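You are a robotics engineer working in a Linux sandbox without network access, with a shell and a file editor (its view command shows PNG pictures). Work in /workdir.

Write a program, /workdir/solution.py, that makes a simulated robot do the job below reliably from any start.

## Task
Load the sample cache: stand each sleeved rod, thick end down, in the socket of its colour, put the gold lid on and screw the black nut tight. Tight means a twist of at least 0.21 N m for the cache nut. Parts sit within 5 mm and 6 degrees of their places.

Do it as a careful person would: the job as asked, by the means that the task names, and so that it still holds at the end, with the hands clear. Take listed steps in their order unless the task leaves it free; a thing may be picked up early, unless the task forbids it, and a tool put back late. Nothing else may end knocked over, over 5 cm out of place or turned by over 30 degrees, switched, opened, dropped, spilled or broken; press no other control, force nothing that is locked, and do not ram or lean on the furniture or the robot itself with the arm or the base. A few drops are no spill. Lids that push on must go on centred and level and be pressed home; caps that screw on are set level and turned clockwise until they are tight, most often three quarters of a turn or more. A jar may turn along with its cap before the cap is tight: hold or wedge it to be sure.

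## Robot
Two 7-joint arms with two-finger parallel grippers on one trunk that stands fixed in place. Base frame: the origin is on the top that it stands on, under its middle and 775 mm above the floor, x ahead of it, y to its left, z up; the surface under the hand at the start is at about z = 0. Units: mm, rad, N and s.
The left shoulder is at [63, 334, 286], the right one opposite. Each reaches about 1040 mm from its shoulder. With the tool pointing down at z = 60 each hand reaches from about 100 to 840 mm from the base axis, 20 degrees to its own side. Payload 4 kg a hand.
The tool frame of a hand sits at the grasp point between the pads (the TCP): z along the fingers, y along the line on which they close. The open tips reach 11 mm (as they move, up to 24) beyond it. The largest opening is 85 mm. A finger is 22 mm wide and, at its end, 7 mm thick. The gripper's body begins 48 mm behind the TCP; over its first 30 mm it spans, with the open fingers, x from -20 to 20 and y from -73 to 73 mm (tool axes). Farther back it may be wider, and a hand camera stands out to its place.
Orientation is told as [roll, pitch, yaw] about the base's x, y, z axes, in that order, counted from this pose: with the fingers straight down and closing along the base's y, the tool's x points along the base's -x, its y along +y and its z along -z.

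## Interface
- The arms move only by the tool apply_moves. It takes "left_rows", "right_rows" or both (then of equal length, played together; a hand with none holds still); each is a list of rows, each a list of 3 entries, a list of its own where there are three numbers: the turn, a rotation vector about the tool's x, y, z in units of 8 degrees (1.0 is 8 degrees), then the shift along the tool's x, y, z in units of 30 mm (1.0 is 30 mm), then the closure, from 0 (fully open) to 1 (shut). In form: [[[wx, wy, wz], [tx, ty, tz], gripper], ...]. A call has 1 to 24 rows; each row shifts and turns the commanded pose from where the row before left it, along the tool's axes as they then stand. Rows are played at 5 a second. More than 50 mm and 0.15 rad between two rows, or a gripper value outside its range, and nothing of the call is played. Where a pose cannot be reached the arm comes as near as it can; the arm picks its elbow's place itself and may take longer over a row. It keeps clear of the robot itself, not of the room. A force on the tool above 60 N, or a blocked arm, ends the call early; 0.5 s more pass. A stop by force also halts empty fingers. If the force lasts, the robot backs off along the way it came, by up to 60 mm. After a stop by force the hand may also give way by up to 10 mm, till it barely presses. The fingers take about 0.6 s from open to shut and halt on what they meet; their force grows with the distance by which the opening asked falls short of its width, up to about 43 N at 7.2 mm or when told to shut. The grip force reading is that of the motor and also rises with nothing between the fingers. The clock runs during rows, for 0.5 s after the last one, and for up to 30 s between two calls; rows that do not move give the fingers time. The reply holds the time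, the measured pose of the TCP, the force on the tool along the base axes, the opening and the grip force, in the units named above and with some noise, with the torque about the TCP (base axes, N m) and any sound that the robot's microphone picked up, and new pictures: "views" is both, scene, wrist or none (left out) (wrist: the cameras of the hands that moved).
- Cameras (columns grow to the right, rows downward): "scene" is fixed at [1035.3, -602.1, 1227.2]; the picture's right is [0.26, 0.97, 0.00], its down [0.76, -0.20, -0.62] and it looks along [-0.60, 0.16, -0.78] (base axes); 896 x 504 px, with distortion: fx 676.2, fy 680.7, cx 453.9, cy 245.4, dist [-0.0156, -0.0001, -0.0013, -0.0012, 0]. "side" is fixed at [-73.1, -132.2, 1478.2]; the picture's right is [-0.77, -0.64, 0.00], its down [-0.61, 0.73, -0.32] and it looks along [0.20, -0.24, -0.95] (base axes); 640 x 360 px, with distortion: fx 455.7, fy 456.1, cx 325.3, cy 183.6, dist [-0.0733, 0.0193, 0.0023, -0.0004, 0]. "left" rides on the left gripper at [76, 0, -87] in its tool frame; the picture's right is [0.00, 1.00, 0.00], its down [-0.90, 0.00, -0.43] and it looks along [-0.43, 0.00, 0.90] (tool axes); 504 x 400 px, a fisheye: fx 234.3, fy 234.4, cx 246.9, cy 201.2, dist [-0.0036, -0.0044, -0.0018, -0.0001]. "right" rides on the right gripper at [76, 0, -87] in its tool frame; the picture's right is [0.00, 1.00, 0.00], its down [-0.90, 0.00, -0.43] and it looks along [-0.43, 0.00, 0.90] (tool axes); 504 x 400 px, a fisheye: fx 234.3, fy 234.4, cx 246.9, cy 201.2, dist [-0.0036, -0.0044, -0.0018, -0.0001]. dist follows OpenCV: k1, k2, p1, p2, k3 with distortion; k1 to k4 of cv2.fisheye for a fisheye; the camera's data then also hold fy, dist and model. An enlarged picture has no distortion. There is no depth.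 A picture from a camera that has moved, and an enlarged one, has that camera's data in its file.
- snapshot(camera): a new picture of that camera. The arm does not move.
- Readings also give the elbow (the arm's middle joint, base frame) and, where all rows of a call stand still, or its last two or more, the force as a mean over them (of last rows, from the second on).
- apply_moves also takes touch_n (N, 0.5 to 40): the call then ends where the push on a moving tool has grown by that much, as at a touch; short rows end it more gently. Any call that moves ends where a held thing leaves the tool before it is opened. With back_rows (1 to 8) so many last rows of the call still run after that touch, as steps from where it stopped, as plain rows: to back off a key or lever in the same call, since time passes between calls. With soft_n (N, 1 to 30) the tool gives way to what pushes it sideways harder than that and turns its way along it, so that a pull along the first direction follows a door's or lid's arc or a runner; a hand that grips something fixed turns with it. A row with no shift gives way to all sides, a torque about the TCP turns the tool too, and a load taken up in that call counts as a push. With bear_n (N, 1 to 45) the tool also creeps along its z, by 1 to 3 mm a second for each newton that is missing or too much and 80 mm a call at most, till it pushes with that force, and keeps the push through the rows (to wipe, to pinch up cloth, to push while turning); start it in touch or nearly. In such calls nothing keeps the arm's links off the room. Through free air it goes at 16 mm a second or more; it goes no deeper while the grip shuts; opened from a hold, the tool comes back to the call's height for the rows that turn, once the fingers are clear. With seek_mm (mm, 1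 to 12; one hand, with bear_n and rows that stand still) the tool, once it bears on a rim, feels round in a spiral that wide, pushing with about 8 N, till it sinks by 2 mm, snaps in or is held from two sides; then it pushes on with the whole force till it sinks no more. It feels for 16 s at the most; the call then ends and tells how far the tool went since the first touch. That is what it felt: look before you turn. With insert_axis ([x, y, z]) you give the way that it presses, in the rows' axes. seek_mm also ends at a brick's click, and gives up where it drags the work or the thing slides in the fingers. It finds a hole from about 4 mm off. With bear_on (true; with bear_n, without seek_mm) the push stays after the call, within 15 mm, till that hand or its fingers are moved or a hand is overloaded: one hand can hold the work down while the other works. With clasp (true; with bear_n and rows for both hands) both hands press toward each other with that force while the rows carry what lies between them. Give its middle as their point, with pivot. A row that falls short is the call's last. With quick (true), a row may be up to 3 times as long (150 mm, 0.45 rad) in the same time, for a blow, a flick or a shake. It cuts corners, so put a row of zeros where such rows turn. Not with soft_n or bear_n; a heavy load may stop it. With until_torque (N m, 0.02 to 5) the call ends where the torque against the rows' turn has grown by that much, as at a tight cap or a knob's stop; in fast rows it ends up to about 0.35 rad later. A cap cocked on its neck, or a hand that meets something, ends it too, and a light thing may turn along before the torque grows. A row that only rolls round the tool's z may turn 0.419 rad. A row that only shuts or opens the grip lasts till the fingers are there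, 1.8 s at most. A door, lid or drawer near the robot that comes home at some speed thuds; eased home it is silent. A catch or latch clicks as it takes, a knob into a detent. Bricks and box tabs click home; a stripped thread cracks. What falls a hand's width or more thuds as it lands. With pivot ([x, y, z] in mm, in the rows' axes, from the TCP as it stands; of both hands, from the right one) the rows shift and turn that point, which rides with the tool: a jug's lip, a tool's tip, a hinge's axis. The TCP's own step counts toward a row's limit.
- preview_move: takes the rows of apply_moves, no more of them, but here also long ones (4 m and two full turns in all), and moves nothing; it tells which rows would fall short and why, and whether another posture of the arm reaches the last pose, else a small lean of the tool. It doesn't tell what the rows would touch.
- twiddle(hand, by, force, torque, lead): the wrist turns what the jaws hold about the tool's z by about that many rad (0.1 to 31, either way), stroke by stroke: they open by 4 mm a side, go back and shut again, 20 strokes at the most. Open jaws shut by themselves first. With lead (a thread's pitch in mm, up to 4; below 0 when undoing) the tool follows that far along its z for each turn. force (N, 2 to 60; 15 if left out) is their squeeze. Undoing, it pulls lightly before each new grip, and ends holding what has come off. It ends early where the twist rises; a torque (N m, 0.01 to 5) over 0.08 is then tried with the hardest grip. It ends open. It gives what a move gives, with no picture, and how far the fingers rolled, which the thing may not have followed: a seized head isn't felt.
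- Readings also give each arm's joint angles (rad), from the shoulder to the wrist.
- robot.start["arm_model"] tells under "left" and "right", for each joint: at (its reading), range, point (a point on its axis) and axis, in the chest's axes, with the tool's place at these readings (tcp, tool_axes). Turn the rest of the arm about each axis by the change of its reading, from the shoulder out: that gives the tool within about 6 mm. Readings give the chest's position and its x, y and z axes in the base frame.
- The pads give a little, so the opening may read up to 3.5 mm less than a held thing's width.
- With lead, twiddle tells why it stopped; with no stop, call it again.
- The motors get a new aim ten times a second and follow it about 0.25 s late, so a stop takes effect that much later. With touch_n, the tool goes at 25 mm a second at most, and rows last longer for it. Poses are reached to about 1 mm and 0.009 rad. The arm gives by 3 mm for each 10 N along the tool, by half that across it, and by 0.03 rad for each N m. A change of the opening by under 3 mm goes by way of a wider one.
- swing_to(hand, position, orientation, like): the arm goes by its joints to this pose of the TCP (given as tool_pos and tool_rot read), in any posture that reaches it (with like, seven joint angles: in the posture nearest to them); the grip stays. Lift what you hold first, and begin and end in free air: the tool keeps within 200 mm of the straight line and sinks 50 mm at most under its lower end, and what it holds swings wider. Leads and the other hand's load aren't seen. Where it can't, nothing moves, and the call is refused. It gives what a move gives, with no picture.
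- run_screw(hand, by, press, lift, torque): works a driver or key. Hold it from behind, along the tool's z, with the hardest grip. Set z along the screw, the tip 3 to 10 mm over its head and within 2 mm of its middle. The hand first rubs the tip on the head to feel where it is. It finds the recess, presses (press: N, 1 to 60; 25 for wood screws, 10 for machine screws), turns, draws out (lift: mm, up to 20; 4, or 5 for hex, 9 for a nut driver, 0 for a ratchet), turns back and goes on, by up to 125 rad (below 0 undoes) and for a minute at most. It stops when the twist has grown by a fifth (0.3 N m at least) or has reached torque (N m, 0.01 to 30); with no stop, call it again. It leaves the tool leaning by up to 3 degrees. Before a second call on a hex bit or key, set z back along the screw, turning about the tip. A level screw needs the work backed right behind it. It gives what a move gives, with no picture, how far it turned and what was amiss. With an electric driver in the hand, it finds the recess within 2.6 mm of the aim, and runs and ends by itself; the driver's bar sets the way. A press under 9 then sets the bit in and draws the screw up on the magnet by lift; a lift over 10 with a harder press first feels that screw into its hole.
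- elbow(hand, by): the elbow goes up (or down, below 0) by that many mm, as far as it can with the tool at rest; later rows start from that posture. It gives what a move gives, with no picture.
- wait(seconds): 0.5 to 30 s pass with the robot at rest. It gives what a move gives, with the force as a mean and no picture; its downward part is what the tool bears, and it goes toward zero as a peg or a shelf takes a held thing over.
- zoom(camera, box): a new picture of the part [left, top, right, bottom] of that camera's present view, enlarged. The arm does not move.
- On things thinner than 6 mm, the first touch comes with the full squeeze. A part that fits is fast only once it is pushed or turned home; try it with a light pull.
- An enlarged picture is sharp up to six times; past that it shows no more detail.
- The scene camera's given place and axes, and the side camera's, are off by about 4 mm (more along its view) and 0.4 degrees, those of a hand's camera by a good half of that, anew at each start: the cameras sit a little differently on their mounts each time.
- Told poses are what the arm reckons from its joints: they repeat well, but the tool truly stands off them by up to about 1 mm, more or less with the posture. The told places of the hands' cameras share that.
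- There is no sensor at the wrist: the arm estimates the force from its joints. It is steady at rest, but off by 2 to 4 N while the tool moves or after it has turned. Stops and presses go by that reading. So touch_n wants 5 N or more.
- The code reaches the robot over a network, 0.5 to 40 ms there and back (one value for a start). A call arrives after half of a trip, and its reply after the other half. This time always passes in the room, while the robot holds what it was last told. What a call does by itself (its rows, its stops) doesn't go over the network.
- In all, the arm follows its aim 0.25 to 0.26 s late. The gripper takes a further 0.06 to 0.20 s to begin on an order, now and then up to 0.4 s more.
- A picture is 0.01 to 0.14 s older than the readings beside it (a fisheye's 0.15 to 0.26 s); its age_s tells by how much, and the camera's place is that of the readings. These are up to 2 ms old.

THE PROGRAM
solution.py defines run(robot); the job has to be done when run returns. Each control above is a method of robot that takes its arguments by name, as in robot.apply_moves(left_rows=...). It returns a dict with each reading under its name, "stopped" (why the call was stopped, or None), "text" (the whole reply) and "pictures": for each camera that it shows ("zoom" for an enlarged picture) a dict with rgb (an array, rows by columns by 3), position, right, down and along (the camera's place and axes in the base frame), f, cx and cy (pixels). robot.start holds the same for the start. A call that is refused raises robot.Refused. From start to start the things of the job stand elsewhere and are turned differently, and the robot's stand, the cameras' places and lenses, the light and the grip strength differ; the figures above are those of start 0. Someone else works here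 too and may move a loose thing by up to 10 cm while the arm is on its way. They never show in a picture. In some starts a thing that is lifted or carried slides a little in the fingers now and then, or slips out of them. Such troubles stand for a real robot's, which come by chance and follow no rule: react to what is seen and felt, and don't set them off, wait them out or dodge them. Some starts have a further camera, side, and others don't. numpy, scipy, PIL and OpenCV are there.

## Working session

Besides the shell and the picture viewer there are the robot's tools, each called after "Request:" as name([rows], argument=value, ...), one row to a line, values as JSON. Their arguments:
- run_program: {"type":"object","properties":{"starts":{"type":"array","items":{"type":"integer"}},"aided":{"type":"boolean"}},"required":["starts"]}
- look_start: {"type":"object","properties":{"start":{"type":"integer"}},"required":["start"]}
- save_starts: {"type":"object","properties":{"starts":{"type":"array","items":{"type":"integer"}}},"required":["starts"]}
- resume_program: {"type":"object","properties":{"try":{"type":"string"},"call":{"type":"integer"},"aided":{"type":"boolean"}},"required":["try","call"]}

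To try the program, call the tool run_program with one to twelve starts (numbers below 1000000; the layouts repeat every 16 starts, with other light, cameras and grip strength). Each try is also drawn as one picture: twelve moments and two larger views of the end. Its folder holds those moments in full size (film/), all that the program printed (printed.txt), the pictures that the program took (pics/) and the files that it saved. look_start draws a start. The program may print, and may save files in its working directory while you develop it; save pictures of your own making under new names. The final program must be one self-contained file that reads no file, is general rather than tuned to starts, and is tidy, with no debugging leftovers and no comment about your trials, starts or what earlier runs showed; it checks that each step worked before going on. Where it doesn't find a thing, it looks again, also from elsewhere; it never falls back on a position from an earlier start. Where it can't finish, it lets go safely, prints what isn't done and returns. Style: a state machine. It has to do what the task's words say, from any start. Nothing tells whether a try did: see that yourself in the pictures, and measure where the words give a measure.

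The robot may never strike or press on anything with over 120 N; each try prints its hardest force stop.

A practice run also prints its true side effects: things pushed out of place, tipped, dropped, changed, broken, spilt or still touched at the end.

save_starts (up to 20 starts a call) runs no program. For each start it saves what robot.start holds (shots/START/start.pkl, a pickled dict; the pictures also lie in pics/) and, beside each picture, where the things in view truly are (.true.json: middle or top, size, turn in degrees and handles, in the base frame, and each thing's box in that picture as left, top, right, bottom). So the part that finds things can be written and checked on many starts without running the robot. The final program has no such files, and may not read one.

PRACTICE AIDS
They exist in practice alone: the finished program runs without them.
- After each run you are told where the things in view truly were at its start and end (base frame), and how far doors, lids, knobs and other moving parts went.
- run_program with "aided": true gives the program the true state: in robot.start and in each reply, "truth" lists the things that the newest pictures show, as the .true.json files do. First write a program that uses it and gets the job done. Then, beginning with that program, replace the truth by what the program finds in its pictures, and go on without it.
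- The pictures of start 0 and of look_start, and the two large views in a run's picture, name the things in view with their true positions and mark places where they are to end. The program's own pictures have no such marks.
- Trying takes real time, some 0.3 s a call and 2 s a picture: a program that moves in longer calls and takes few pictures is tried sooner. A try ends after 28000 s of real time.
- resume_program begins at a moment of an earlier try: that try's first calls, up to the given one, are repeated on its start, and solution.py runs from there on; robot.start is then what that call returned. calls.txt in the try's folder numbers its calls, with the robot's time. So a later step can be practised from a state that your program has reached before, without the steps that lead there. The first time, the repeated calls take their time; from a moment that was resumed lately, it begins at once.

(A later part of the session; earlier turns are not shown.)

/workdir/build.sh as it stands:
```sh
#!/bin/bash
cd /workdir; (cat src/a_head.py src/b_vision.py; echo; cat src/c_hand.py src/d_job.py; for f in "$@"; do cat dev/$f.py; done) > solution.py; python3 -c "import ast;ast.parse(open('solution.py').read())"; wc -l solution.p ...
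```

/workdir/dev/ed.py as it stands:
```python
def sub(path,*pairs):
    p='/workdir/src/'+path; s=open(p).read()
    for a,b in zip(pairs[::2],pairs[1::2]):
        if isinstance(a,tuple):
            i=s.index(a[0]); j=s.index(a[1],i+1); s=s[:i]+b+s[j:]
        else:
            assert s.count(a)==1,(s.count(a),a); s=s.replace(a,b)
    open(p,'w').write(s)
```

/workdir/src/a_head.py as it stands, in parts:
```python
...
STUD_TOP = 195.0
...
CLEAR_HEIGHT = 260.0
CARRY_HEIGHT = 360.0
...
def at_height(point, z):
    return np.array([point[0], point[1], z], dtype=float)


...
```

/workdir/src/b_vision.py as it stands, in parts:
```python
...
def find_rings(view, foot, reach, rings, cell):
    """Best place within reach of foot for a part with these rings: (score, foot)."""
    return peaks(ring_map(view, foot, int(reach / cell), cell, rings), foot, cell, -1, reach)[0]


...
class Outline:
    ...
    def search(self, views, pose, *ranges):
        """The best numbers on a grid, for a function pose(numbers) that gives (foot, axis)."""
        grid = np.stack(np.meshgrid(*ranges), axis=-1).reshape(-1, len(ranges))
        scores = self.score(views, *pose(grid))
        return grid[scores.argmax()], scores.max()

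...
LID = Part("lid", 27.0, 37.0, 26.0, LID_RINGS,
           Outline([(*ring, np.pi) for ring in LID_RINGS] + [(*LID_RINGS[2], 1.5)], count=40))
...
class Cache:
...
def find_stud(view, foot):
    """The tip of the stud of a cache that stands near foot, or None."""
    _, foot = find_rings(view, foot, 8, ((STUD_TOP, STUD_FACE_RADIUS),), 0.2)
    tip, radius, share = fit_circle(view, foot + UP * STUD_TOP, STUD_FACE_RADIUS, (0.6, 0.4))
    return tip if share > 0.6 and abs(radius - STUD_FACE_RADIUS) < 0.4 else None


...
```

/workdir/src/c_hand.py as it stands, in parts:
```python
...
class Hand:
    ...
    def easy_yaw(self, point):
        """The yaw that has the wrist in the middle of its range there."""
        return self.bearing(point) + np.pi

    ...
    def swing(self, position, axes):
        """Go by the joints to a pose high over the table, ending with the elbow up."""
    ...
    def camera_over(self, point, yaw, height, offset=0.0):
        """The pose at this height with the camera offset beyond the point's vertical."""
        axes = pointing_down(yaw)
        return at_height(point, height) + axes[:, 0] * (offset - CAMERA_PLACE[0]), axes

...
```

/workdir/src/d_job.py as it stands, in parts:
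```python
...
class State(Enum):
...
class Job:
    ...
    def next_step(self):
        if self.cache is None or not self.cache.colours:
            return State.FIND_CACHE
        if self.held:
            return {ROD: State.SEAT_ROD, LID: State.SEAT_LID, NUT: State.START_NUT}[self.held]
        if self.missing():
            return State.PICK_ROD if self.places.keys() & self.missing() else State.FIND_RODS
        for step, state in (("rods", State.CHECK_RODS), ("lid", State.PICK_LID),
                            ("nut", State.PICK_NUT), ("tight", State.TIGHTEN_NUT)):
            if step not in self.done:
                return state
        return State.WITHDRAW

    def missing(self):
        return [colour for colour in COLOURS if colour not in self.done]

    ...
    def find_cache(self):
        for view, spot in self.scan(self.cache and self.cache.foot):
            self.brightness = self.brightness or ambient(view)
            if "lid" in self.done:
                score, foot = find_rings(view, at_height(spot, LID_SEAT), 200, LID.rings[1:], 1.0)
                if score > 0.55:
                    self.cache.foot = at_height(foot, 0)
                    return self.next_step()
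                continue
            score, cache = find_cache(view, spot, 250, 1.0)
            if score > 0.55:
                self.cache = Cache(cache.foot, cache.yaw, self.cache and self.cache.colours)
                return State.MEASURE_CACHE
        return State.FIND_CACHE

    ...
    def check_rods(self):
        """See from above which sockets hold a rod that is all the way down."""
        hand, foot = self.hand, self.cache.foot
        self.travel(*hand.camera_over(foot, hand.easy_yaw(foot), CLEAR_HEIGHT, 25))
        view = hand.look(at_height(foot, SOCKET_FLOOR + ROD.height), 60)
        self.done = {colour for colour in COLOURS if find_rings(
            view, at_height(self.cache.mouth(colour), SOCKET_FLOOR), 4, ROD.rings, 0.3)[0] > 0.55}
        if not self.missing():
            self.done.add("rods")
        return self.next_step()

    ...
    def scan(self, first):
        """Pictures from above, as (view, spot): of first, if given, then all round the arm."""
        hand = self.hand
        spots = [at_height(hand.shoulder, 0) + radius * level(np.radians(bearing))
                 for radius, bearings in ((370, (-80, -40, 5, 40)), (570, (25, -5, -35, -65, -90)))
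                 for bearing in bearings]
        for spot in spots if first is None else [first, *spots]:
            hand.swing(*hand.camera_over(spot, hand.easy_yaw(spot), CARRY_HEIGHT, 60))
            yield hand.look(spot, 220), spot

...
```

Request:
run_program(starts=[0,1,2,3,4,5,9,10], aided=true)

```text
start 0: the program ran to its end; ended at 278 s after 204 calls; force stops 0; side effects: none; picture: runs/017_start0/film.png
truly, at the start (base frame, mm): sleeved rod middle [460.0, -321.0, 80.0], turned 166.0 degrees; sleeved rod middle [466.0, -380.0, 80.0], turned -144.0 degrees; sleeved rod middle [454.0, -261.0, 80.0], turned 116.0 degrees; sleeved rod middle [400.0, -327.0, 80.0], turned -34.0 degrees; sleeved rod middle [472.0, -440.0, 80.0], turned -94.0 degrees; sleeved rod middle [413.0, -446.0, 80.0], turned 66.0 degrees; cache lid middle [20.0, -835.0, 14.0], turned -84.0 degrees; cache nut middle [121.0, -804.0, 9.0], turned 122.0 degrees; rod rack middle [433.0, -354.0, 21.0], turned -84.0 degrees; weighing cup middle [480.0, -560.0, 40.0], turned -90.0 degrees; soil tamper middle [240.0, -220.0, 68.0], turned -90.0 degrees; soil cup middle [620.0, -550.0, 48.0], turned -90.0 degrees; soil scoop middle [610.0, -350.0, 21.0], turned -90.0 degrees; bench scale middle [510.0, -730.0, 9.0], turned -90.0 degrees
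truly, at the end (base frame, mm): sleeved rod middle [460.0, -321.0, 80.0], turned 166.0 degrees; sleeved rod middle [120.0, -665.0, 90.0], turned -167.0 degrees; sleeved rod middle [119.0, -626.0, 90.0], turned -47.0 degrees; sleeved rod middle [85.0, -605.0, 90.0], turned -124.0 degrees; sleeved rod middle [50.0, -625.0, 90.0], turned -117.0 degrees; sleeved rod middle [50.0, -665.0, 90.0], turned -68.0 degrees; cache lid middle [20.0, -835.0, 14.0], turned -84.0 degrees; cache nut middle [121.0, -804.0, 9.0], turned 122.0 degrees; sample cache middle [85.0, -645.0, 98.0], turned -90.0 degrees
truly, parts that move: bench scale tare button slides from 0 (shut) to 2 (open) mm: -0 at the start, -0 to -0 on the way, -0 at the end
scenario 0 [('rod', 0, 'lift', 10), ('rod', 1, 'down', 195), ('rod', 2, 'seat_rod', [40, -40, 0]), ('rod', 3, 'pick_rod', [-30, 45, 0])]
SEAT_ROD was interrupted: the held thing left the tool
The rod is not in the fingers.
The rod is not in the fingers.
SEAT_ROD was interrupted: the fingers are empty
Not done: the lid is not on; the nut is not on; the nut is not tight.

start 1: the program ran to its end; ended at 367 s after 233 calls; force stops 0; side effects: none; picture: runs/017_start1/film.png
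truly, at the start (base frame, mm): sleeved rod middle [496.0, -257.0, 80.0], turned 143.0 degrees; sleeved rod middle [478.0, -315.0, 80.0], turned -167.0 degrees; sleeved rod middle [513.0, -200.0, 80.0], turned 93.0 degrees; sleeved rod middle [438.0, -240.0, 80.0], turned -57.0 degrees; sleeved rod middle [461.0, -372.0, 80.0], turned -117.0 degrees; sleeved rod middle [404.0, -355.0, 80.0], turned 43.0 degrees; cache lid middle [34.0, -836.0, 14.0], turned 104.0 degrees; cache nut middle [148.0, -756.0, 9.0], turned -169.0 degrees; weighing cup middle [480.0, -560.0, 40.0], turned -90.0 degrees; soil cup middle [620.0, -550.0, 48.0], turned -90.0 degrees; jar lid middle [750.0, -470.0, 89.0], turned -86.0 degrees; jar lid middle [758.0, -565.0, 89.0], turned -78.0 degrees; soil scoop middle [610.0, -350.0, 21.0], turned -90.0 degrees; rod rack middle [458.0, -277.0, 21.0], turned -107.0 degrees; bench scale middle [510.0, -730.0, 9.0], turned -90.0 degrees; jar lid middle [758.0, -375.0, 89.0], turned -94.0 degrees
truly, at the end (base frame, mm): sleeved rod middle [85.0, -685.0, 90.0], turned 44.0 degrees; sleeved rod middle [120.0, -665.0, 90.0], turned 161.0 degrees; sleeved rod middle [120.0, -625.0, 90.0], turned -73.0 degrees; sleeved rod middle [85.0, -605.0, 90.0], turned -160.0 degrees; sleeved rod middle [51.0, -625.0, 90.0], turned -141.0 degrees; sleeved rod middle [51.0, -665.0, 90.0], turned -103.0 degrees; cache lid middle [85.0, -645.0, 169.0], turned 98.0 degrees; cache nut middle [85.0, -645.0, 191.0], turned 0.0 degrees; sample cache middle [85.0, -645.0, 98.0], turned -90.0 degrees
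truly, parts that move: bench scale tare button slides from 0 (shut) to 2 (open) mm: -0 at the start, -0 to -0 on the way, -0 at the end
scenario 1 [('nut', 0, 'carry', 10)]
START_NUT was interrupted: the held thing left the tool
The nut is not in the fingers.
Not done: the nut is not tight.

start 2: the program ran to its end; ended at 349 s after 233 calls; force stops 0; side effects: none; picture: runs/017_start2/film.png
truly, at the start (base frame, mm): sleeved rod middle [501.0, -301.0, 80.0], turned 156.0 degrees; sleeved rod middle [497.0, -361.0, 80.0], turned -154.0 degrees; sleeved rod middle [505.0, -241.0, 80.0], turned 106.0 degrees; sleeved rod middle [441.0, -297.0, 80.0], turned -44.0 degrees; sleeved rod middle [493.0, -420.0, 80.0], turned -104.0 degrees; sleeved rod middle [433.0, -417.0, 80.0], turned 56.0 degrees; cache lid middle [36.0, -797.0, 14.0], turned -99.0 degrees; cache nut middle [144.0, -781.0, 9.0], turned -123.0 degrees; weighing cup middle [480.0, -560.0, 40.0], turned -90.0 degrees; jar lid middle [750.0, -280.0, 89.0], turned -102.0 degrees; rod rack middle [469.0, -329.0, 21.0], turned -94.0 degrees; soil cup middle [620.0, -550.0, 48.0], turned -90.0 degrees; sample jar middle [750.0, -280.0, 47.0], turned -102.0 degrees; soil scoop middle [610.0, -350.0, 21.0], turned -90.0 degrees; soil tamper middle [240.0, -220.0, 68.0], turned -90.0 degrees; bench scale middle [510.0, -730.0, 9.0], turned -90.0 degrees
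truly, at the end (base frame, mm): sleeved rod middle [85.0, -685.0, 90.0], turned 62.0 degrees; sleeved rod middle [120.0, -665.0, 90.0], turned -180.0 degrees; sleeved rod middle [120.0, -625.0, 90.0], turned -53.0 degrees; sleeved rod middle [85.0, -605.0, 90.0], turned -137.0 degrees; sleeved rod middle [50.0, -625.0, 90.0], turned -123.0 degrees; sleeved rod middle [51.0, -665.0, 90.0], turned -86.0 degrees; cache lid middle [85.0, -645.0, 169.0], turned -77.0 degrees; cache nut middle [85.0, -645.0, 191.0], turned 90.0 degrees; sample cache middle [85.0, -645.0, 98.0], turned -90.0 degrees
truly, parts that move: bench scale tare button slides from 0 (shut) to 2 (open) mm: -0 at the start, -0 to -0 on the way, -0 at the end
scenario 2 [('nut', 0, 'down', 255)]
START_NUT was interrupted: the held thing left the tool
The nut is not in the fingers.
Giving up at PICK_NUT.
Not done: the nut is not on; the nut is not tight.

start 3: the program ran to its end; ended at 262 s after 192 calls; force stops 0; side effects: none; picture: runs/017_start3/film.png
truly, at the start (base frame, mm): sleeved rod middle [423.0, -219.0, 80.0], turned -178.0 degrees; sleeved rod middle [445.0, -275.0, 80.0], turned -128.0 degrees; sleeved rod middle [400.0, -163.0, 80.0], turned 132.0 degrees; sleeved rod middle [367.0, -242.0, 80.0], turned -18.0 degrees; sleeved rod middle [468.0, -330.0, 80.0], turned -78.0 degrees; sleeved rod middle [412.0, -353.0, 80.0], turned 82.0 degrees; cache lid middle [-14.0, -835.0, 14.0], turned -145.0 degrees; cache nut middle [117.0, -809.0, 9.0], turned 169.0 degrees; weighing cup middle [480.0, -560.0, 40.0], turned -90.0 degrees; rod rack middle [406.0, -258.0, 21.0], turned -68.0 degrees; jar lid middle [750.0, -280.0, 89.0], turned -102.0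 degrees; sample jar middle [750.0, -280.0, 47.0], turned -102.0 degrees; soil scoop middle [610.0, -350.0, 21.0], turned -90.0 degrees; soil cup middle [620.0, -550.0, 48.0], turned -90.0 degrees; soil tamper middle [240.0, -220.0, 68.0], turned -90.0 degrees; jar lid middle [758.0, -375.0, 89.0], turned -94.0 degrees
truly, at the end (base frame, mm): sleeved rod middle [423.0, -219.0, 80.0], turned -178.0 degrees; sleeved rod middle [120.0, -665.0, 90.0], turned -165.0 degrees; sleeved rod middle [120.0, -625.0, 90.0], turned -49.0 degrees; sleeved rod middle [85.0, -605.0, 90.0], turned -124.0 degrees; sleeved rod middle [50.0, -625.0, 90.0], turned -108.0 degrees; sleeved rod middle [423.0, -448.0, 33.0], turned -3.0 degrees; cache lid middle [-14.0, -835.0, 14.0], turned -145.0 degrees; cache nut middle [117.0, -809.0, 9.0], turned 169.0 degrees; sample cache middle [85.0, -645.0, 98.0], turned -90.0 degrees
truly, parts that move: bench scale tare button slides from 0 (shut) to 2 (open) mm: -0 at the start, -0 to -0 on the way, -0 at the end
scenario 3 [('rod', 0, 'carry', 10)]
SEAT_ROD was interrupted: the held thing left the tool
The rod is not in the fingers.
Giving up at FIND_RODS.
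Not done: the blue rod is not in its socket; the lid is not on; the nut is not on; the nut is not tight.

start 4: the program ran to its end; ended at 293 s after 193 calls; force stops 0; side effects: none; picture: runs/017_start4/film.png
truly, at the start (base frame, mm): sleeved rod middle [420.0, -236.0, 80.0], turned 177.0 degrees; sleeved rod middle [437.0, -293.0, 80.0], turned -133.0 degrees; sleeved rod middle [403.0, -178.0, 80.0], turned 127.0 degrees; sleeved rod middle [363.0, -253.0, 80.0], turned -23.0 degrees; sleeved rod middle [454.0, -351.0, 80.0], turned -83.0 degrees; sleeved rod middle [397.0, -368.0, 80.0], turned 77.0 degrees; cache lid middle [39.0, -815.0, 14.0], turned 3.0 degrees; cache nut middle [153.0, -840.0, 9.0], turned -144.0 degrees; weighing cup middle [480.0, -560.0, 40.0], turned -90.0 degrees; soil cup middle [620.0, -550.0, 48.0], turned -90.0 degrees; bench scale middle [510.0, -730.0, 9.0], turned -90.0 degrees; bench scale tare button middle [424.0, -785.0, 19.0], slid to -0.0 (shut 0.0, open 2.0); jar lid middle [758.0, -565.0, 89.0], turned -78.0 degrees; jar lid middle [750.0, -470.0, 89.0], turned -86.0 degrees; sample jar middle [758.0, -565.0, 47.0], turned -78.0 degrees; gravel cup middle [760.0, -680.0, 45.0], turned -90.0 degrees
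truly, at the end (base frame, mm): sleeved rod middle [85.0, -685.0, 90.0], turned 72.0 degrees; sleeved rod middle [119.0, -665.0, 90.0], turned -169.0 degrees; sleeved rod middle [119.0, -625.0, 90.0], turned -49.0 degrees; sleeved rod middle [85.0, -605.0, 90.0], turned -131.0 degrees; sleeved rod middle [51.0, -625.0, 90.0], turned -110.0 degrees; sleeved rod middle [50.0, -665.0, 90.0], turned -68.0 degrees; cache lid middle [85.0, -645.0, 169.0], turned 26.0 degrees; cache nut middle [153.0, -840.0, 9.0], turned -144.0 degrees; sample cache middle [85.0, -645.0, 98.0], turned -90.0 degrees
truly, parts that move: bench scale tare button slides from 0 (shut) to 2 (open) mm: -0 at the start, -0 to -0 on the way, -0 at the end
scenario 4 [('lid', 0, 'carry', 60)]
SEAT_LID was interrupted: the held thing left the tool
The lid is not in the fingers.
Not done: the nut is not on; the nut is not tight.

start 5: the program ran to its end; ended at 381 s after 252 calls; force stops 0; side effects: none; picture: runs/017_start5/film.png
truly, at the start (base frame, mm): sleeved rod middle [478.0, -210.0, 80.0], turned 156.0 degrees; sleeved rod middle [474.0, -270.0, 80.0], turned -154.0 degrees; sleeved rod middle [483.0, -151.0, 80.0], turned 106.0 degrees; sleeved rod middle [418.0, -206.0, 80.0], turned -44.0 degrees; sleeved rod middle [470.0, -330.0, 80.0], turned -104.0 degrees; sleeved rod middle [410.0, -326.0, 80.0], turned 56.0 degrees; cache lid middle [33.0, -724.0, 14.0], turned -89.0 degrees; cache nut middle [148.0, -682.0, 9.0], turned -89.0 degrees; soil tamper middle [240.0, -120.0, 68.0], turned -90.0 degrees; bench scale tare button middle [424.0, -685.0, 19.0], slid to -0.0 (shut 0.0, open 2.0); weighing cup middle [480.0, -460.0, 40.0], turned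 -90.0 degrees; bench scale middle [510.0, -630.0, 9.0], turned -90.0 degrees; soil cup middle [620.0, -450.0, 48.0], turned -90.0 degrees; rod rack middle [446.0, -238.0, 21.0], turned -94.0 degrees; jar lid middle [758.0, -465.0, 89.0], turned -78.0 degrees; gravel cup middle [760.0, -580.0, 45.0], turned -90.0 degrees
truly, at the end (base frame, mm): sleeved rod middle [85.0, -585.0, 90.0], turned 50.0 degrees; sleeved rod middle [120.0, -565.0, 90.0], turned 168.0 degrees; sleeved rod middle [120.0, -525.0, 90.0], turned -66.0 degrees; sleeved rod middle [85.0, -505.0, 90.0], turned -153.0 degrees; sleeved rod middle [51.0, -525.0, 90.0], turned -134.0 degrees; sleeved rod middle [51.0, -565.0, 90.0], turned -95.0 degrees; cache lid middle [35.0, -723.0, 14.0], turned -83.0 degrees; cache nut middle [148.0, -682.0, 9.0], turned -89.0 degrees; sample cache middle [85.0, -545.0, 98.0], turned -90.0 degrees; tote lid middle [901.0, 292.0, 123.0], turned -84.0 degrees; tote lid middle [902.0, 297.0, 110.0], turned -84.0 degrees
truly, parts that move: bench scale tare button slides from 0 (shut) to 2 (open) mm: -0 at the start, -0 to -0 on the way, -0 at the end
scenario 5 [('lid', 7, 'seat_lid', [50, -30, 0]), ('nut', 8, 'start_nut', [-20, -55, 0]), ('all', 9, 'tighten_nut', [45, 20, 0])]
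Giving up at FIND_CACHE.
Not done: the lid is not on; the nut is not on; the nut is not tight.

start 9: the program ran to its end; ended at 395 s after 256 calls; force stops 0; side effects: none; picture: runs/017_start9/film.png
truly, at the start (base frame, mm): sleeved rod middle [457.0, -249.0, 80.0], turned 167.0 degrees; sleeved rod middle [464.0, -308.0, 80.0], turned -143.0 degrees; sleeved rod middle [450.0, -189.0, 80.0], turned 117.0 degrees; sleeved rod middle [398.0, -256.0, 80.0], turned -33.0 degrees; sleeved rod middle [471.0, -368.0, 80.0], turned -93.0 degrees; sleeved rod middle [411.0, -375.0, 80.0], turned 67.0 degrees; cache lid middle [-13.0, -829.0, 14.0], turned 78.0 degrees; cache nut middle [115.0, -786.0, 9.0], turned 37.0 degrees; weighing cup middle [480.0, -560.0, 40.0], turned -90.0 degrees; bench scale tare button middle [424.0, -785.0, 19.0], slid to -0.0 (shut 0.0, open 2.0); bench scale middle [510.0, -730.0, 9.0], turned -90.0 degrees; soil cup middle [620.0, -550.0, 48.0], turned -90.0 degrees; rod rack middle [431.0, -282.0, 21.0], turned -83.0 degrees; jar lid middle [758.0, -565.0, 89.0], turned -78.0 degrees; soil tamper middle [240.0, -220.0, 68.0], turned -90.0 degrees; gravel cup middle [760.0, -680.0, 45.0], turned -90.0 degrees
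truly, at the end (base frame, mm): sleeved rod middle [85.0, -685.0, 90.0], turned 65.0 degrees; sleeved rod middle [119.0, -665.0, 90.0], turned -176.0 degrees; sleeved rod middle [120.0, -625.0, 90.0], turned -53.0 degrees; sleeved rod middle [85.0, -605.0, 90.0], turned -136.0 degrees; sleeved rod middle [51.0, -625.0, 90.0], turned -114.0 degrees; sleeved rod middle [50.0, -665.0, 90.0], turned -71.0 degrees; cache lid middle [85.0, -646.0, 169.0], turned 118.0 degrees; cache nut middle [84.0, -645.0, 191.0], turned 109.0 degrees; sample cache middle [85.0, -645.0, 98.0], turned -90.0 degrees
truly, parts that move: bench scale tare button slides from 0 (shut) to 2 (open) mm: -0 at the start, -0 to -0 on the way, -0 at the end
scenario 9 [('lid', 0, 'carry', 10), ('nut', 0, 'carry', 10)]
SEAT_LID was interrupted: the held thing left the tool
The lid is not in the fingers.
START_NUT was interrupted: the held thing left the tool
The nut is not in the fingers.
Giving up at PICK_NUT.
Not done: the nut is not on; the nut is not tight.

start 10: the program ran to its end; ended at 298 s after 198 calls; force stops 0; side effects: none; picture: runs/017_start10/film.png
truly, at the start (base frame, mm): sleeved rod middle [484.0, -250.0, 80.0], turned 172.0 degrees; sleeved rod middle [496.0, -308.0, 80.0], turned -138.0 degrees; sleeved rod middle [472.0, -191.0, 80.0], turned 122.0 degrees; sleeved rod middle [425.0, -262.0, 80.0], turned -28.0 degrees; sleeved rod middle [508.0, -367.0, 80.0], turned -88.0 degrees; sleeved rod middle [449.0, -379.0, 80.0], turned 72.0 degrees; cache lid middle [29.0, -809.0, 14.0], turned 175.0 degrees; cache nut middle [151.0, -803.0, 9.0], turned 59.0 degrees; weighing cup middle [480.0, -560.0, 40.0], turned -90.0 degrees; rod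 rack middle [461.0, -285.0, 21.0], turned -78.0 degrees; soil tamper middle [240.0, -220.0, 68.0], turned -90.0 degrees; soil cup middle [620.0, -550.0, 48.0], turned -90.0 degrees; bench scale middle [510.0, -730.0, 9.0], turned -90.0 degrees; bench scale tare button middle [424.0, -785.0, 19.0], slid to -0.0 (shut 0.0, open 2.0); jar lid middle [750.0, -280.0, 89.0], turned -102.0 degrees
truly, at the end (base frame, mm): sleeved rod middle [85.0, -685.0, 90.0], turned 71.0 degrees; sleeved rod middle [120.0, -665.0, 90.0], turned -171.0 degrees; sleeved rod middle [120.0, -625.0, 90.0], turned -47.0 degrees; sleeved rod middle [85.0, -605.0, 90.0], turned -130.0 degrees; sleeved rod middle [50.0, -625.0, 90.0], turned -114.0 degrees; sleeved rod middle [50.0, -665.0, 90.0], turned -71.0 degrees; cache lid middle [85.0, -646.0, 169.0], turned -152.0 degrees; cache nut middle [85.0, -645.0, 198.0], turned 41.0 degrees; sample cache middle [85.0, -645.0, 98.0], turned -90.0 degrees
truly, parts that move: bench scale tare button slides from 0 (shut) to 2 (open) mm: -0 at the start, -0 to -0 on the way, -0 at the end
scenario 10 [('lid', 0, 'down', 250), ('nut', 0, 'down', 230)]
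SEAT_LID was interrupted: the held thing left the tool
The lid is not in the fingers.
Not done: the nut is not tight.
```

```bash
cd /workdir && for n in 1 2 9; do echo == $n; sed -n '/INJECT (.nut/,$p' runs/017_start$n/notes.txt | head -34 | cut -c1-170; done; echo == 5;  sed -n '/FAKE/,$p' runs/017_start5/notes.txt | head -24 | cut -c1-150; echo == 0; grep -A7 CHECK_RODS runs/017_start0/notes.txt | head -8
```

```text
== 1
[190 300s] INJECT ('nut', 0, 'carry', 10) [106.1, -644.9, 260.1] ['heard: thud']
[191 302s] BACK_OFF 
[196 308s] TRUTH {'[252.0, -613.0, 9.0]': (96.0, 180)}
[196 308s] CHECK_STUD 
[198 309s]     fit_upright (0.29, [  85.17 -645.58  178.27])
[198 309s]     height_on_stud None
[198 309s] PICK_NUT 
[203 317s]     find_rings (0.41, [  83.98 -648.18  167.  ])
[205 320s]     find_rings (0.26, [ 175.18 -655.18  167.  ])
[210 330s]     find_rings (0.97, [ 252.85 -612.88    0.  ])
[213 341s]     lower False [ 252.5 -612.7   59.7]
[215 342s]     fit_upright (0.57, [ 252.41 -612.52    0.  ])
[220 348s]     lower False [ 252.2 -612.3   25.6]
[221 350s] START_NUT 
[223 354s]     find_rings (0.99, [  85.38 -645.38    0.  ])
[223 354s]     find_stud [  85.35 -645.31  195.  ]
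[224 354s]     fit_hold (0.60, [ 0.46  0.01 14.15 -0.    0.  ])
[227 360s]     lower False [  85.4 -645.2  208.2] foot [  85.44 -645.42  182.5 ]
[228 360s]     fit_hold (0.65, [ 0.48  0.02 14.13 -0.    0.  ])
[230 364s] CHECK_STUD 
[232 365s]     fit_upright (0.51, [  85.19 -645.32  181.28])
[232 365s]     height_on_stud 181.28
[232 365s] WITHDRAW 
[233 367s] END ['black', 'blue', 'green', 'lid', 'nut', 'red', 'rods', 'white', 'yellow']
== 2
[190 291s] INJECT ('nut', 0, 'down', 255) [85.2, -645.5, 233.6] []
[191 292s] BACK_OFF 
[196 299s] TRUTH {'[48.0, -667.0, 176.0]': (26.0, 180)}
[196 299s] CHECK_STUD 
[198 300s]     fit_upright (0.25, [  85.48 -645.17  177.64])
[198 300s]     height_on_stud None
[198 300s] PICK_NUT 
[203 306s]     find_rings (0.84, [  48.31 -667.77  167.  ])
[205 309s]     lower False [  48.3 -668.   225.2]
[207 310s]     fit_upright (0.55, [  48.22 -667.35  167.  ])
[209 313s]     lower False [  48.4 -667.4  192.8]
[210 315s] START_NUT 
[212 318s]     find_rings (0.99, [  85.31 -644.97    0.  ])
[212 318s]     find_stud [  85.28 -644.98  195.  ]
[213 318s]     fit_hold (0.59, [-0.23 -0.09 15.11  0.    0.  ])
[217 325s]     lower False [  85.4 -645.1  208.1] foot [  85.46 -645.25  182.2 ]
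[218 325s]     fit_hold (0.58, [-0.33 -0.06 15.29  0.   -0.  ])
[220 328s] CHECK_STUD 
[222 330s]     fit_upright (0.50, [  85.52 -644.96  182.16])
[222 330s]     height_on_stud None
[222 330s] PICK_NUT 
[227 338s]     find_rings (0.75, [  84.68 -647.18  167.  ])
[230 346s]     lower False [  84.6 -646.9  224.5]
[232 346s]     fit_upright (0.21, [  88.79 -639.85  167.  ])
[232 346s] WITHDRAW 
[233 349s] END ['black', 'blue', 'green', 'lid', 'red', 'rods', 'white', 'yellow']
== 9
[206 318s] INJECT ('nut', 0, 'carry', 10) [96.5, -677.4, 260.3] ['heard: thud']
[207 319s] BACK_OFF 
[212 325s] TRUTH {'[-39.0, -698.0, 9.0]': (37.0, 180)}
[212 325s] CHECK_STUD 
[214 327s]     fit_upright (0.28, [  84.92 -645.67  176.39])
[214 327s]     height_on_stud None
[214 327s] PICK_NUT 
[219 332s]     find_rings (0.41, [  20.26 -695.08  167.  ])
[221 337s]     find_rings (0.20, [ 294.66 -702.48  167.  ])
[226 344s]     find_rings (0.96, [ -39.75 -698.88    0.  ])
[229 355s]     lower False [ -39.5 -699.4   59.5]
[231 356s]     fit_upright (0.57, [ -38.71 -698.79    0.  ])
[234 360s]     lower False [ -39.5 -698.9   26.5]
[235 361s] START_NUT 
[237 366s]     find_rings (0.99, [  84.46 -645.68    0.  ])
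[237 366s]     find_stud [  84.57 -645.66  195.  ]
[238 366s]     fit_hold (0.56, [-0.76 -0.1  15.14  0.    0.  ])
[240 370s]     lower False [  84.7 -646.3  208.4] foot [  84.7  -645.58  181.9 ]
[241 370s]     fit_hold (0.58, [-0.77 -0.07 15.21  0.   -0.  ])
[243 374s] CHECK_STUD 
[245 375s]     fit_upright (0.49, [  84.38 -645.67  182.76])
[245 375s]     height_on_stud None
[245 375s] PICK_NUT 
[250 383s]     find_rings (0.72, [  83.37 -647.46  167.  ])
[253 392s]     lower False [  83.5 -647.7  225.8]
[255 393s]     fit_upright (0.30, [  89.38 -640.71  167.  ])
[255 393s] WITHDRAW 
[256 395s] END ['black', 'blue', 'green', 'lid', 'red', 'rods', 'white', 'yellow']
== 5
[162 246s] FAKE ('lid', 7, 'seat_lid', [50, -30, 0])
[162 246s] SEAT_LID 
[164 250s]     find_rings (0.29, [ 129.16 -579.46    0.  ])
[164 250s]     find_stud [ 128.98 -579.43  195.  ]
[165 250s]     fit_hold (0.75, [ 0.39 -0.45  9.04 -0.   -0.  ])
[168 254s]     lower True [ 128.6 -578.8  228.1] foot [ 128.7  -579.11  192.06]
[169 254s]     fit_hold (0.73, [ 0.19 -0.44 10.72 -0.    0.  ])
[170 256s]     lower True [ 128.6 -579.4  225.6] foot [ 128.32 -579.66  187.88]
[171 256s]     fit_hold (0.80, [ 2.23  0.05 10.79  0.16  0.01])
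[172 263s]    > apply_moves SEEK [129.3, -576.6, 210.4] [0.04, 0.01, 0.02] 24.1 the right tool went since the first touch: [-0.2, 2.6, -14.5] / stoppe
[173 263s]     fit_hold (0.79, [ 2.23 -0.46 10.84  0.16 -0.01])
[174 266s] SEAT_LID 
[176 267s]     find_rings (0.29, [ 126.38 -582.03    0.  ])
[176 267s]     find_stud [ 126.28 -581.91  195.  ]
[177 267s]     fit_hold (0.83, [ 2.21 -0.09 10.55  0.16  0.  ])
[179 271s]     lower True [ 124.9 -577.9  231.1] foot [ 125.84 -581.63  194.03]
[180 271s]     fit_hold (0.83, [ 1.94 -0.08 11.79  0.16  0.  ])
[181 272s]     lower True [ 125.2 -578.3  230. ] foot [ 125.91 -582.22  191.71]
[182 272s]     fit_hold (0.77, [ 1.66 -0.2  12.87  0.16 -0.01])
[183 281s]    > apply_moves SEEK [123.7, -576.5, 214.9] [0.01, 0.19, 0.03] 24.1 the right tool went since the first touch: [-1.3, 1.6, -15.0] / stoppe
[184 281s]     fit_hold (0.72, [ 1.24  0.03 13.29  0.16  0.  ])
[185 284s] SEAT_LID 
[187 285s]     find_rings (0.29, [ 124.88 -583.51    0.  ])
[187 285s]     find_stud None
== 0
[52 69s] CHECK_RODS 
[54 72s]     find_rings (0.11, [  87.98 -605.93   18.  ])
[54 72s]     find_rings (0.75, [  85.69 -681.43   18.  ])
[54 72s]     find_rings (0.16, [ 122.65 -629.19   18.  ])
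[54 72s]     find_rings (0.11, [  54.32 -661.48   18.  ])
[54 72s]     find_rings (0.11, [  52.47 -622.68   18.  ])
[54 72s]     find_rings (0.08, [ 123.3  -662.29   18.  ])
[54 72s] PICK_ROD 
```

```bash
cd /workdir/dev && python3 - <<'E'
from ed import sub
sub('b_vision.py',
'''    _, foot = find_rings(view, foot, 8, ((STUD_TOP''','''    score, foot = find_rings(view, foot, 8, ((STUD_TOP''',
'return tip if share > 0.6 and','return tip if min(score, share) > 0.6 and')
sub('d_job.py',
'hand.easy_yaw(foot), CLEAR_HEIGHT, 25))','hand.easy_yaw(foot), CLEAR_HEIGHT))',
('''                if score > 0.55:
                    self.cache.foot''','        return State.FIND_CACHE\n\n    def measure'),'''                cache = Cache(at_height(foot, 0), 0.0)
            else:
                score, cache = find_cache(view, spot, 250, 1.0)
            if score > 0.55 and self.missing():
                self.cache = Cache(cache.foot, cache.yaw, self.cache and self.cache.colours)
                return State.MEASURE_CACHE
            if score > 0.55:
                self.cache.foot = cache.foot
                return self.next_step()
''',
'''            hand.swing(*hand.camera_over(spot, hand.easy_yaw(spot), CARRY_HEIGHT, 60))''','''            offset = -50 if self.held is LID else 60  # the lid hides what is under the hand
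            hand.swing(*hand.camera_over(spot, hand.easy_yaw(spot), CARRY_HEIGHT, offset))''')
E
cd /workdir; python3 - <<'E'
import re,glob
S=[]
for f in glob.glob('/workdir/runs/01[2-7]_*/notes.txt'):
    L=open(f).read().split('\n')
    for a,b in zip(L,L[1:]):
        if 'find_stud' in b: S.append((float(re.search(r'\(([-\d.]+),',a)[1]),f[14:26],'None' in b))
print(sorted(S)[:24],len(S))
E
./build.sh spy
```

```text
[(0.29, '017_start0/n', False), (0.29, '017_start0/n', True), (0.29, '017_start5/n', False), (0.29, '017_start5/n', False), (0.29, '017_start5/n', True), (0.38, '017_start0/n', True), (0.55, '012_start24/', True), (0.57, '012_start24/', False), (0.58, '012_start24/', True), (0.6, '012_start27/', True), (0.62, '012_start23/', False), (0.62, '012_start27/', False), (0.63, '012_start26/', True), (0.64, '012_start26/', True), (0.64, '012_start26/', True), (0.65, '012_start26/', True), (0.66, '012_start26/', True), (0.66, '012_start29/', False), (0.66, '012_start31/', False), (0.66, '013_start37/', False), (0.66, '014_start52/', False), (0.67, '014_start49/', False), (0.68, '012_start27/', True), (0.68, '013_start40/', False)] 662
1160 solution.py
```

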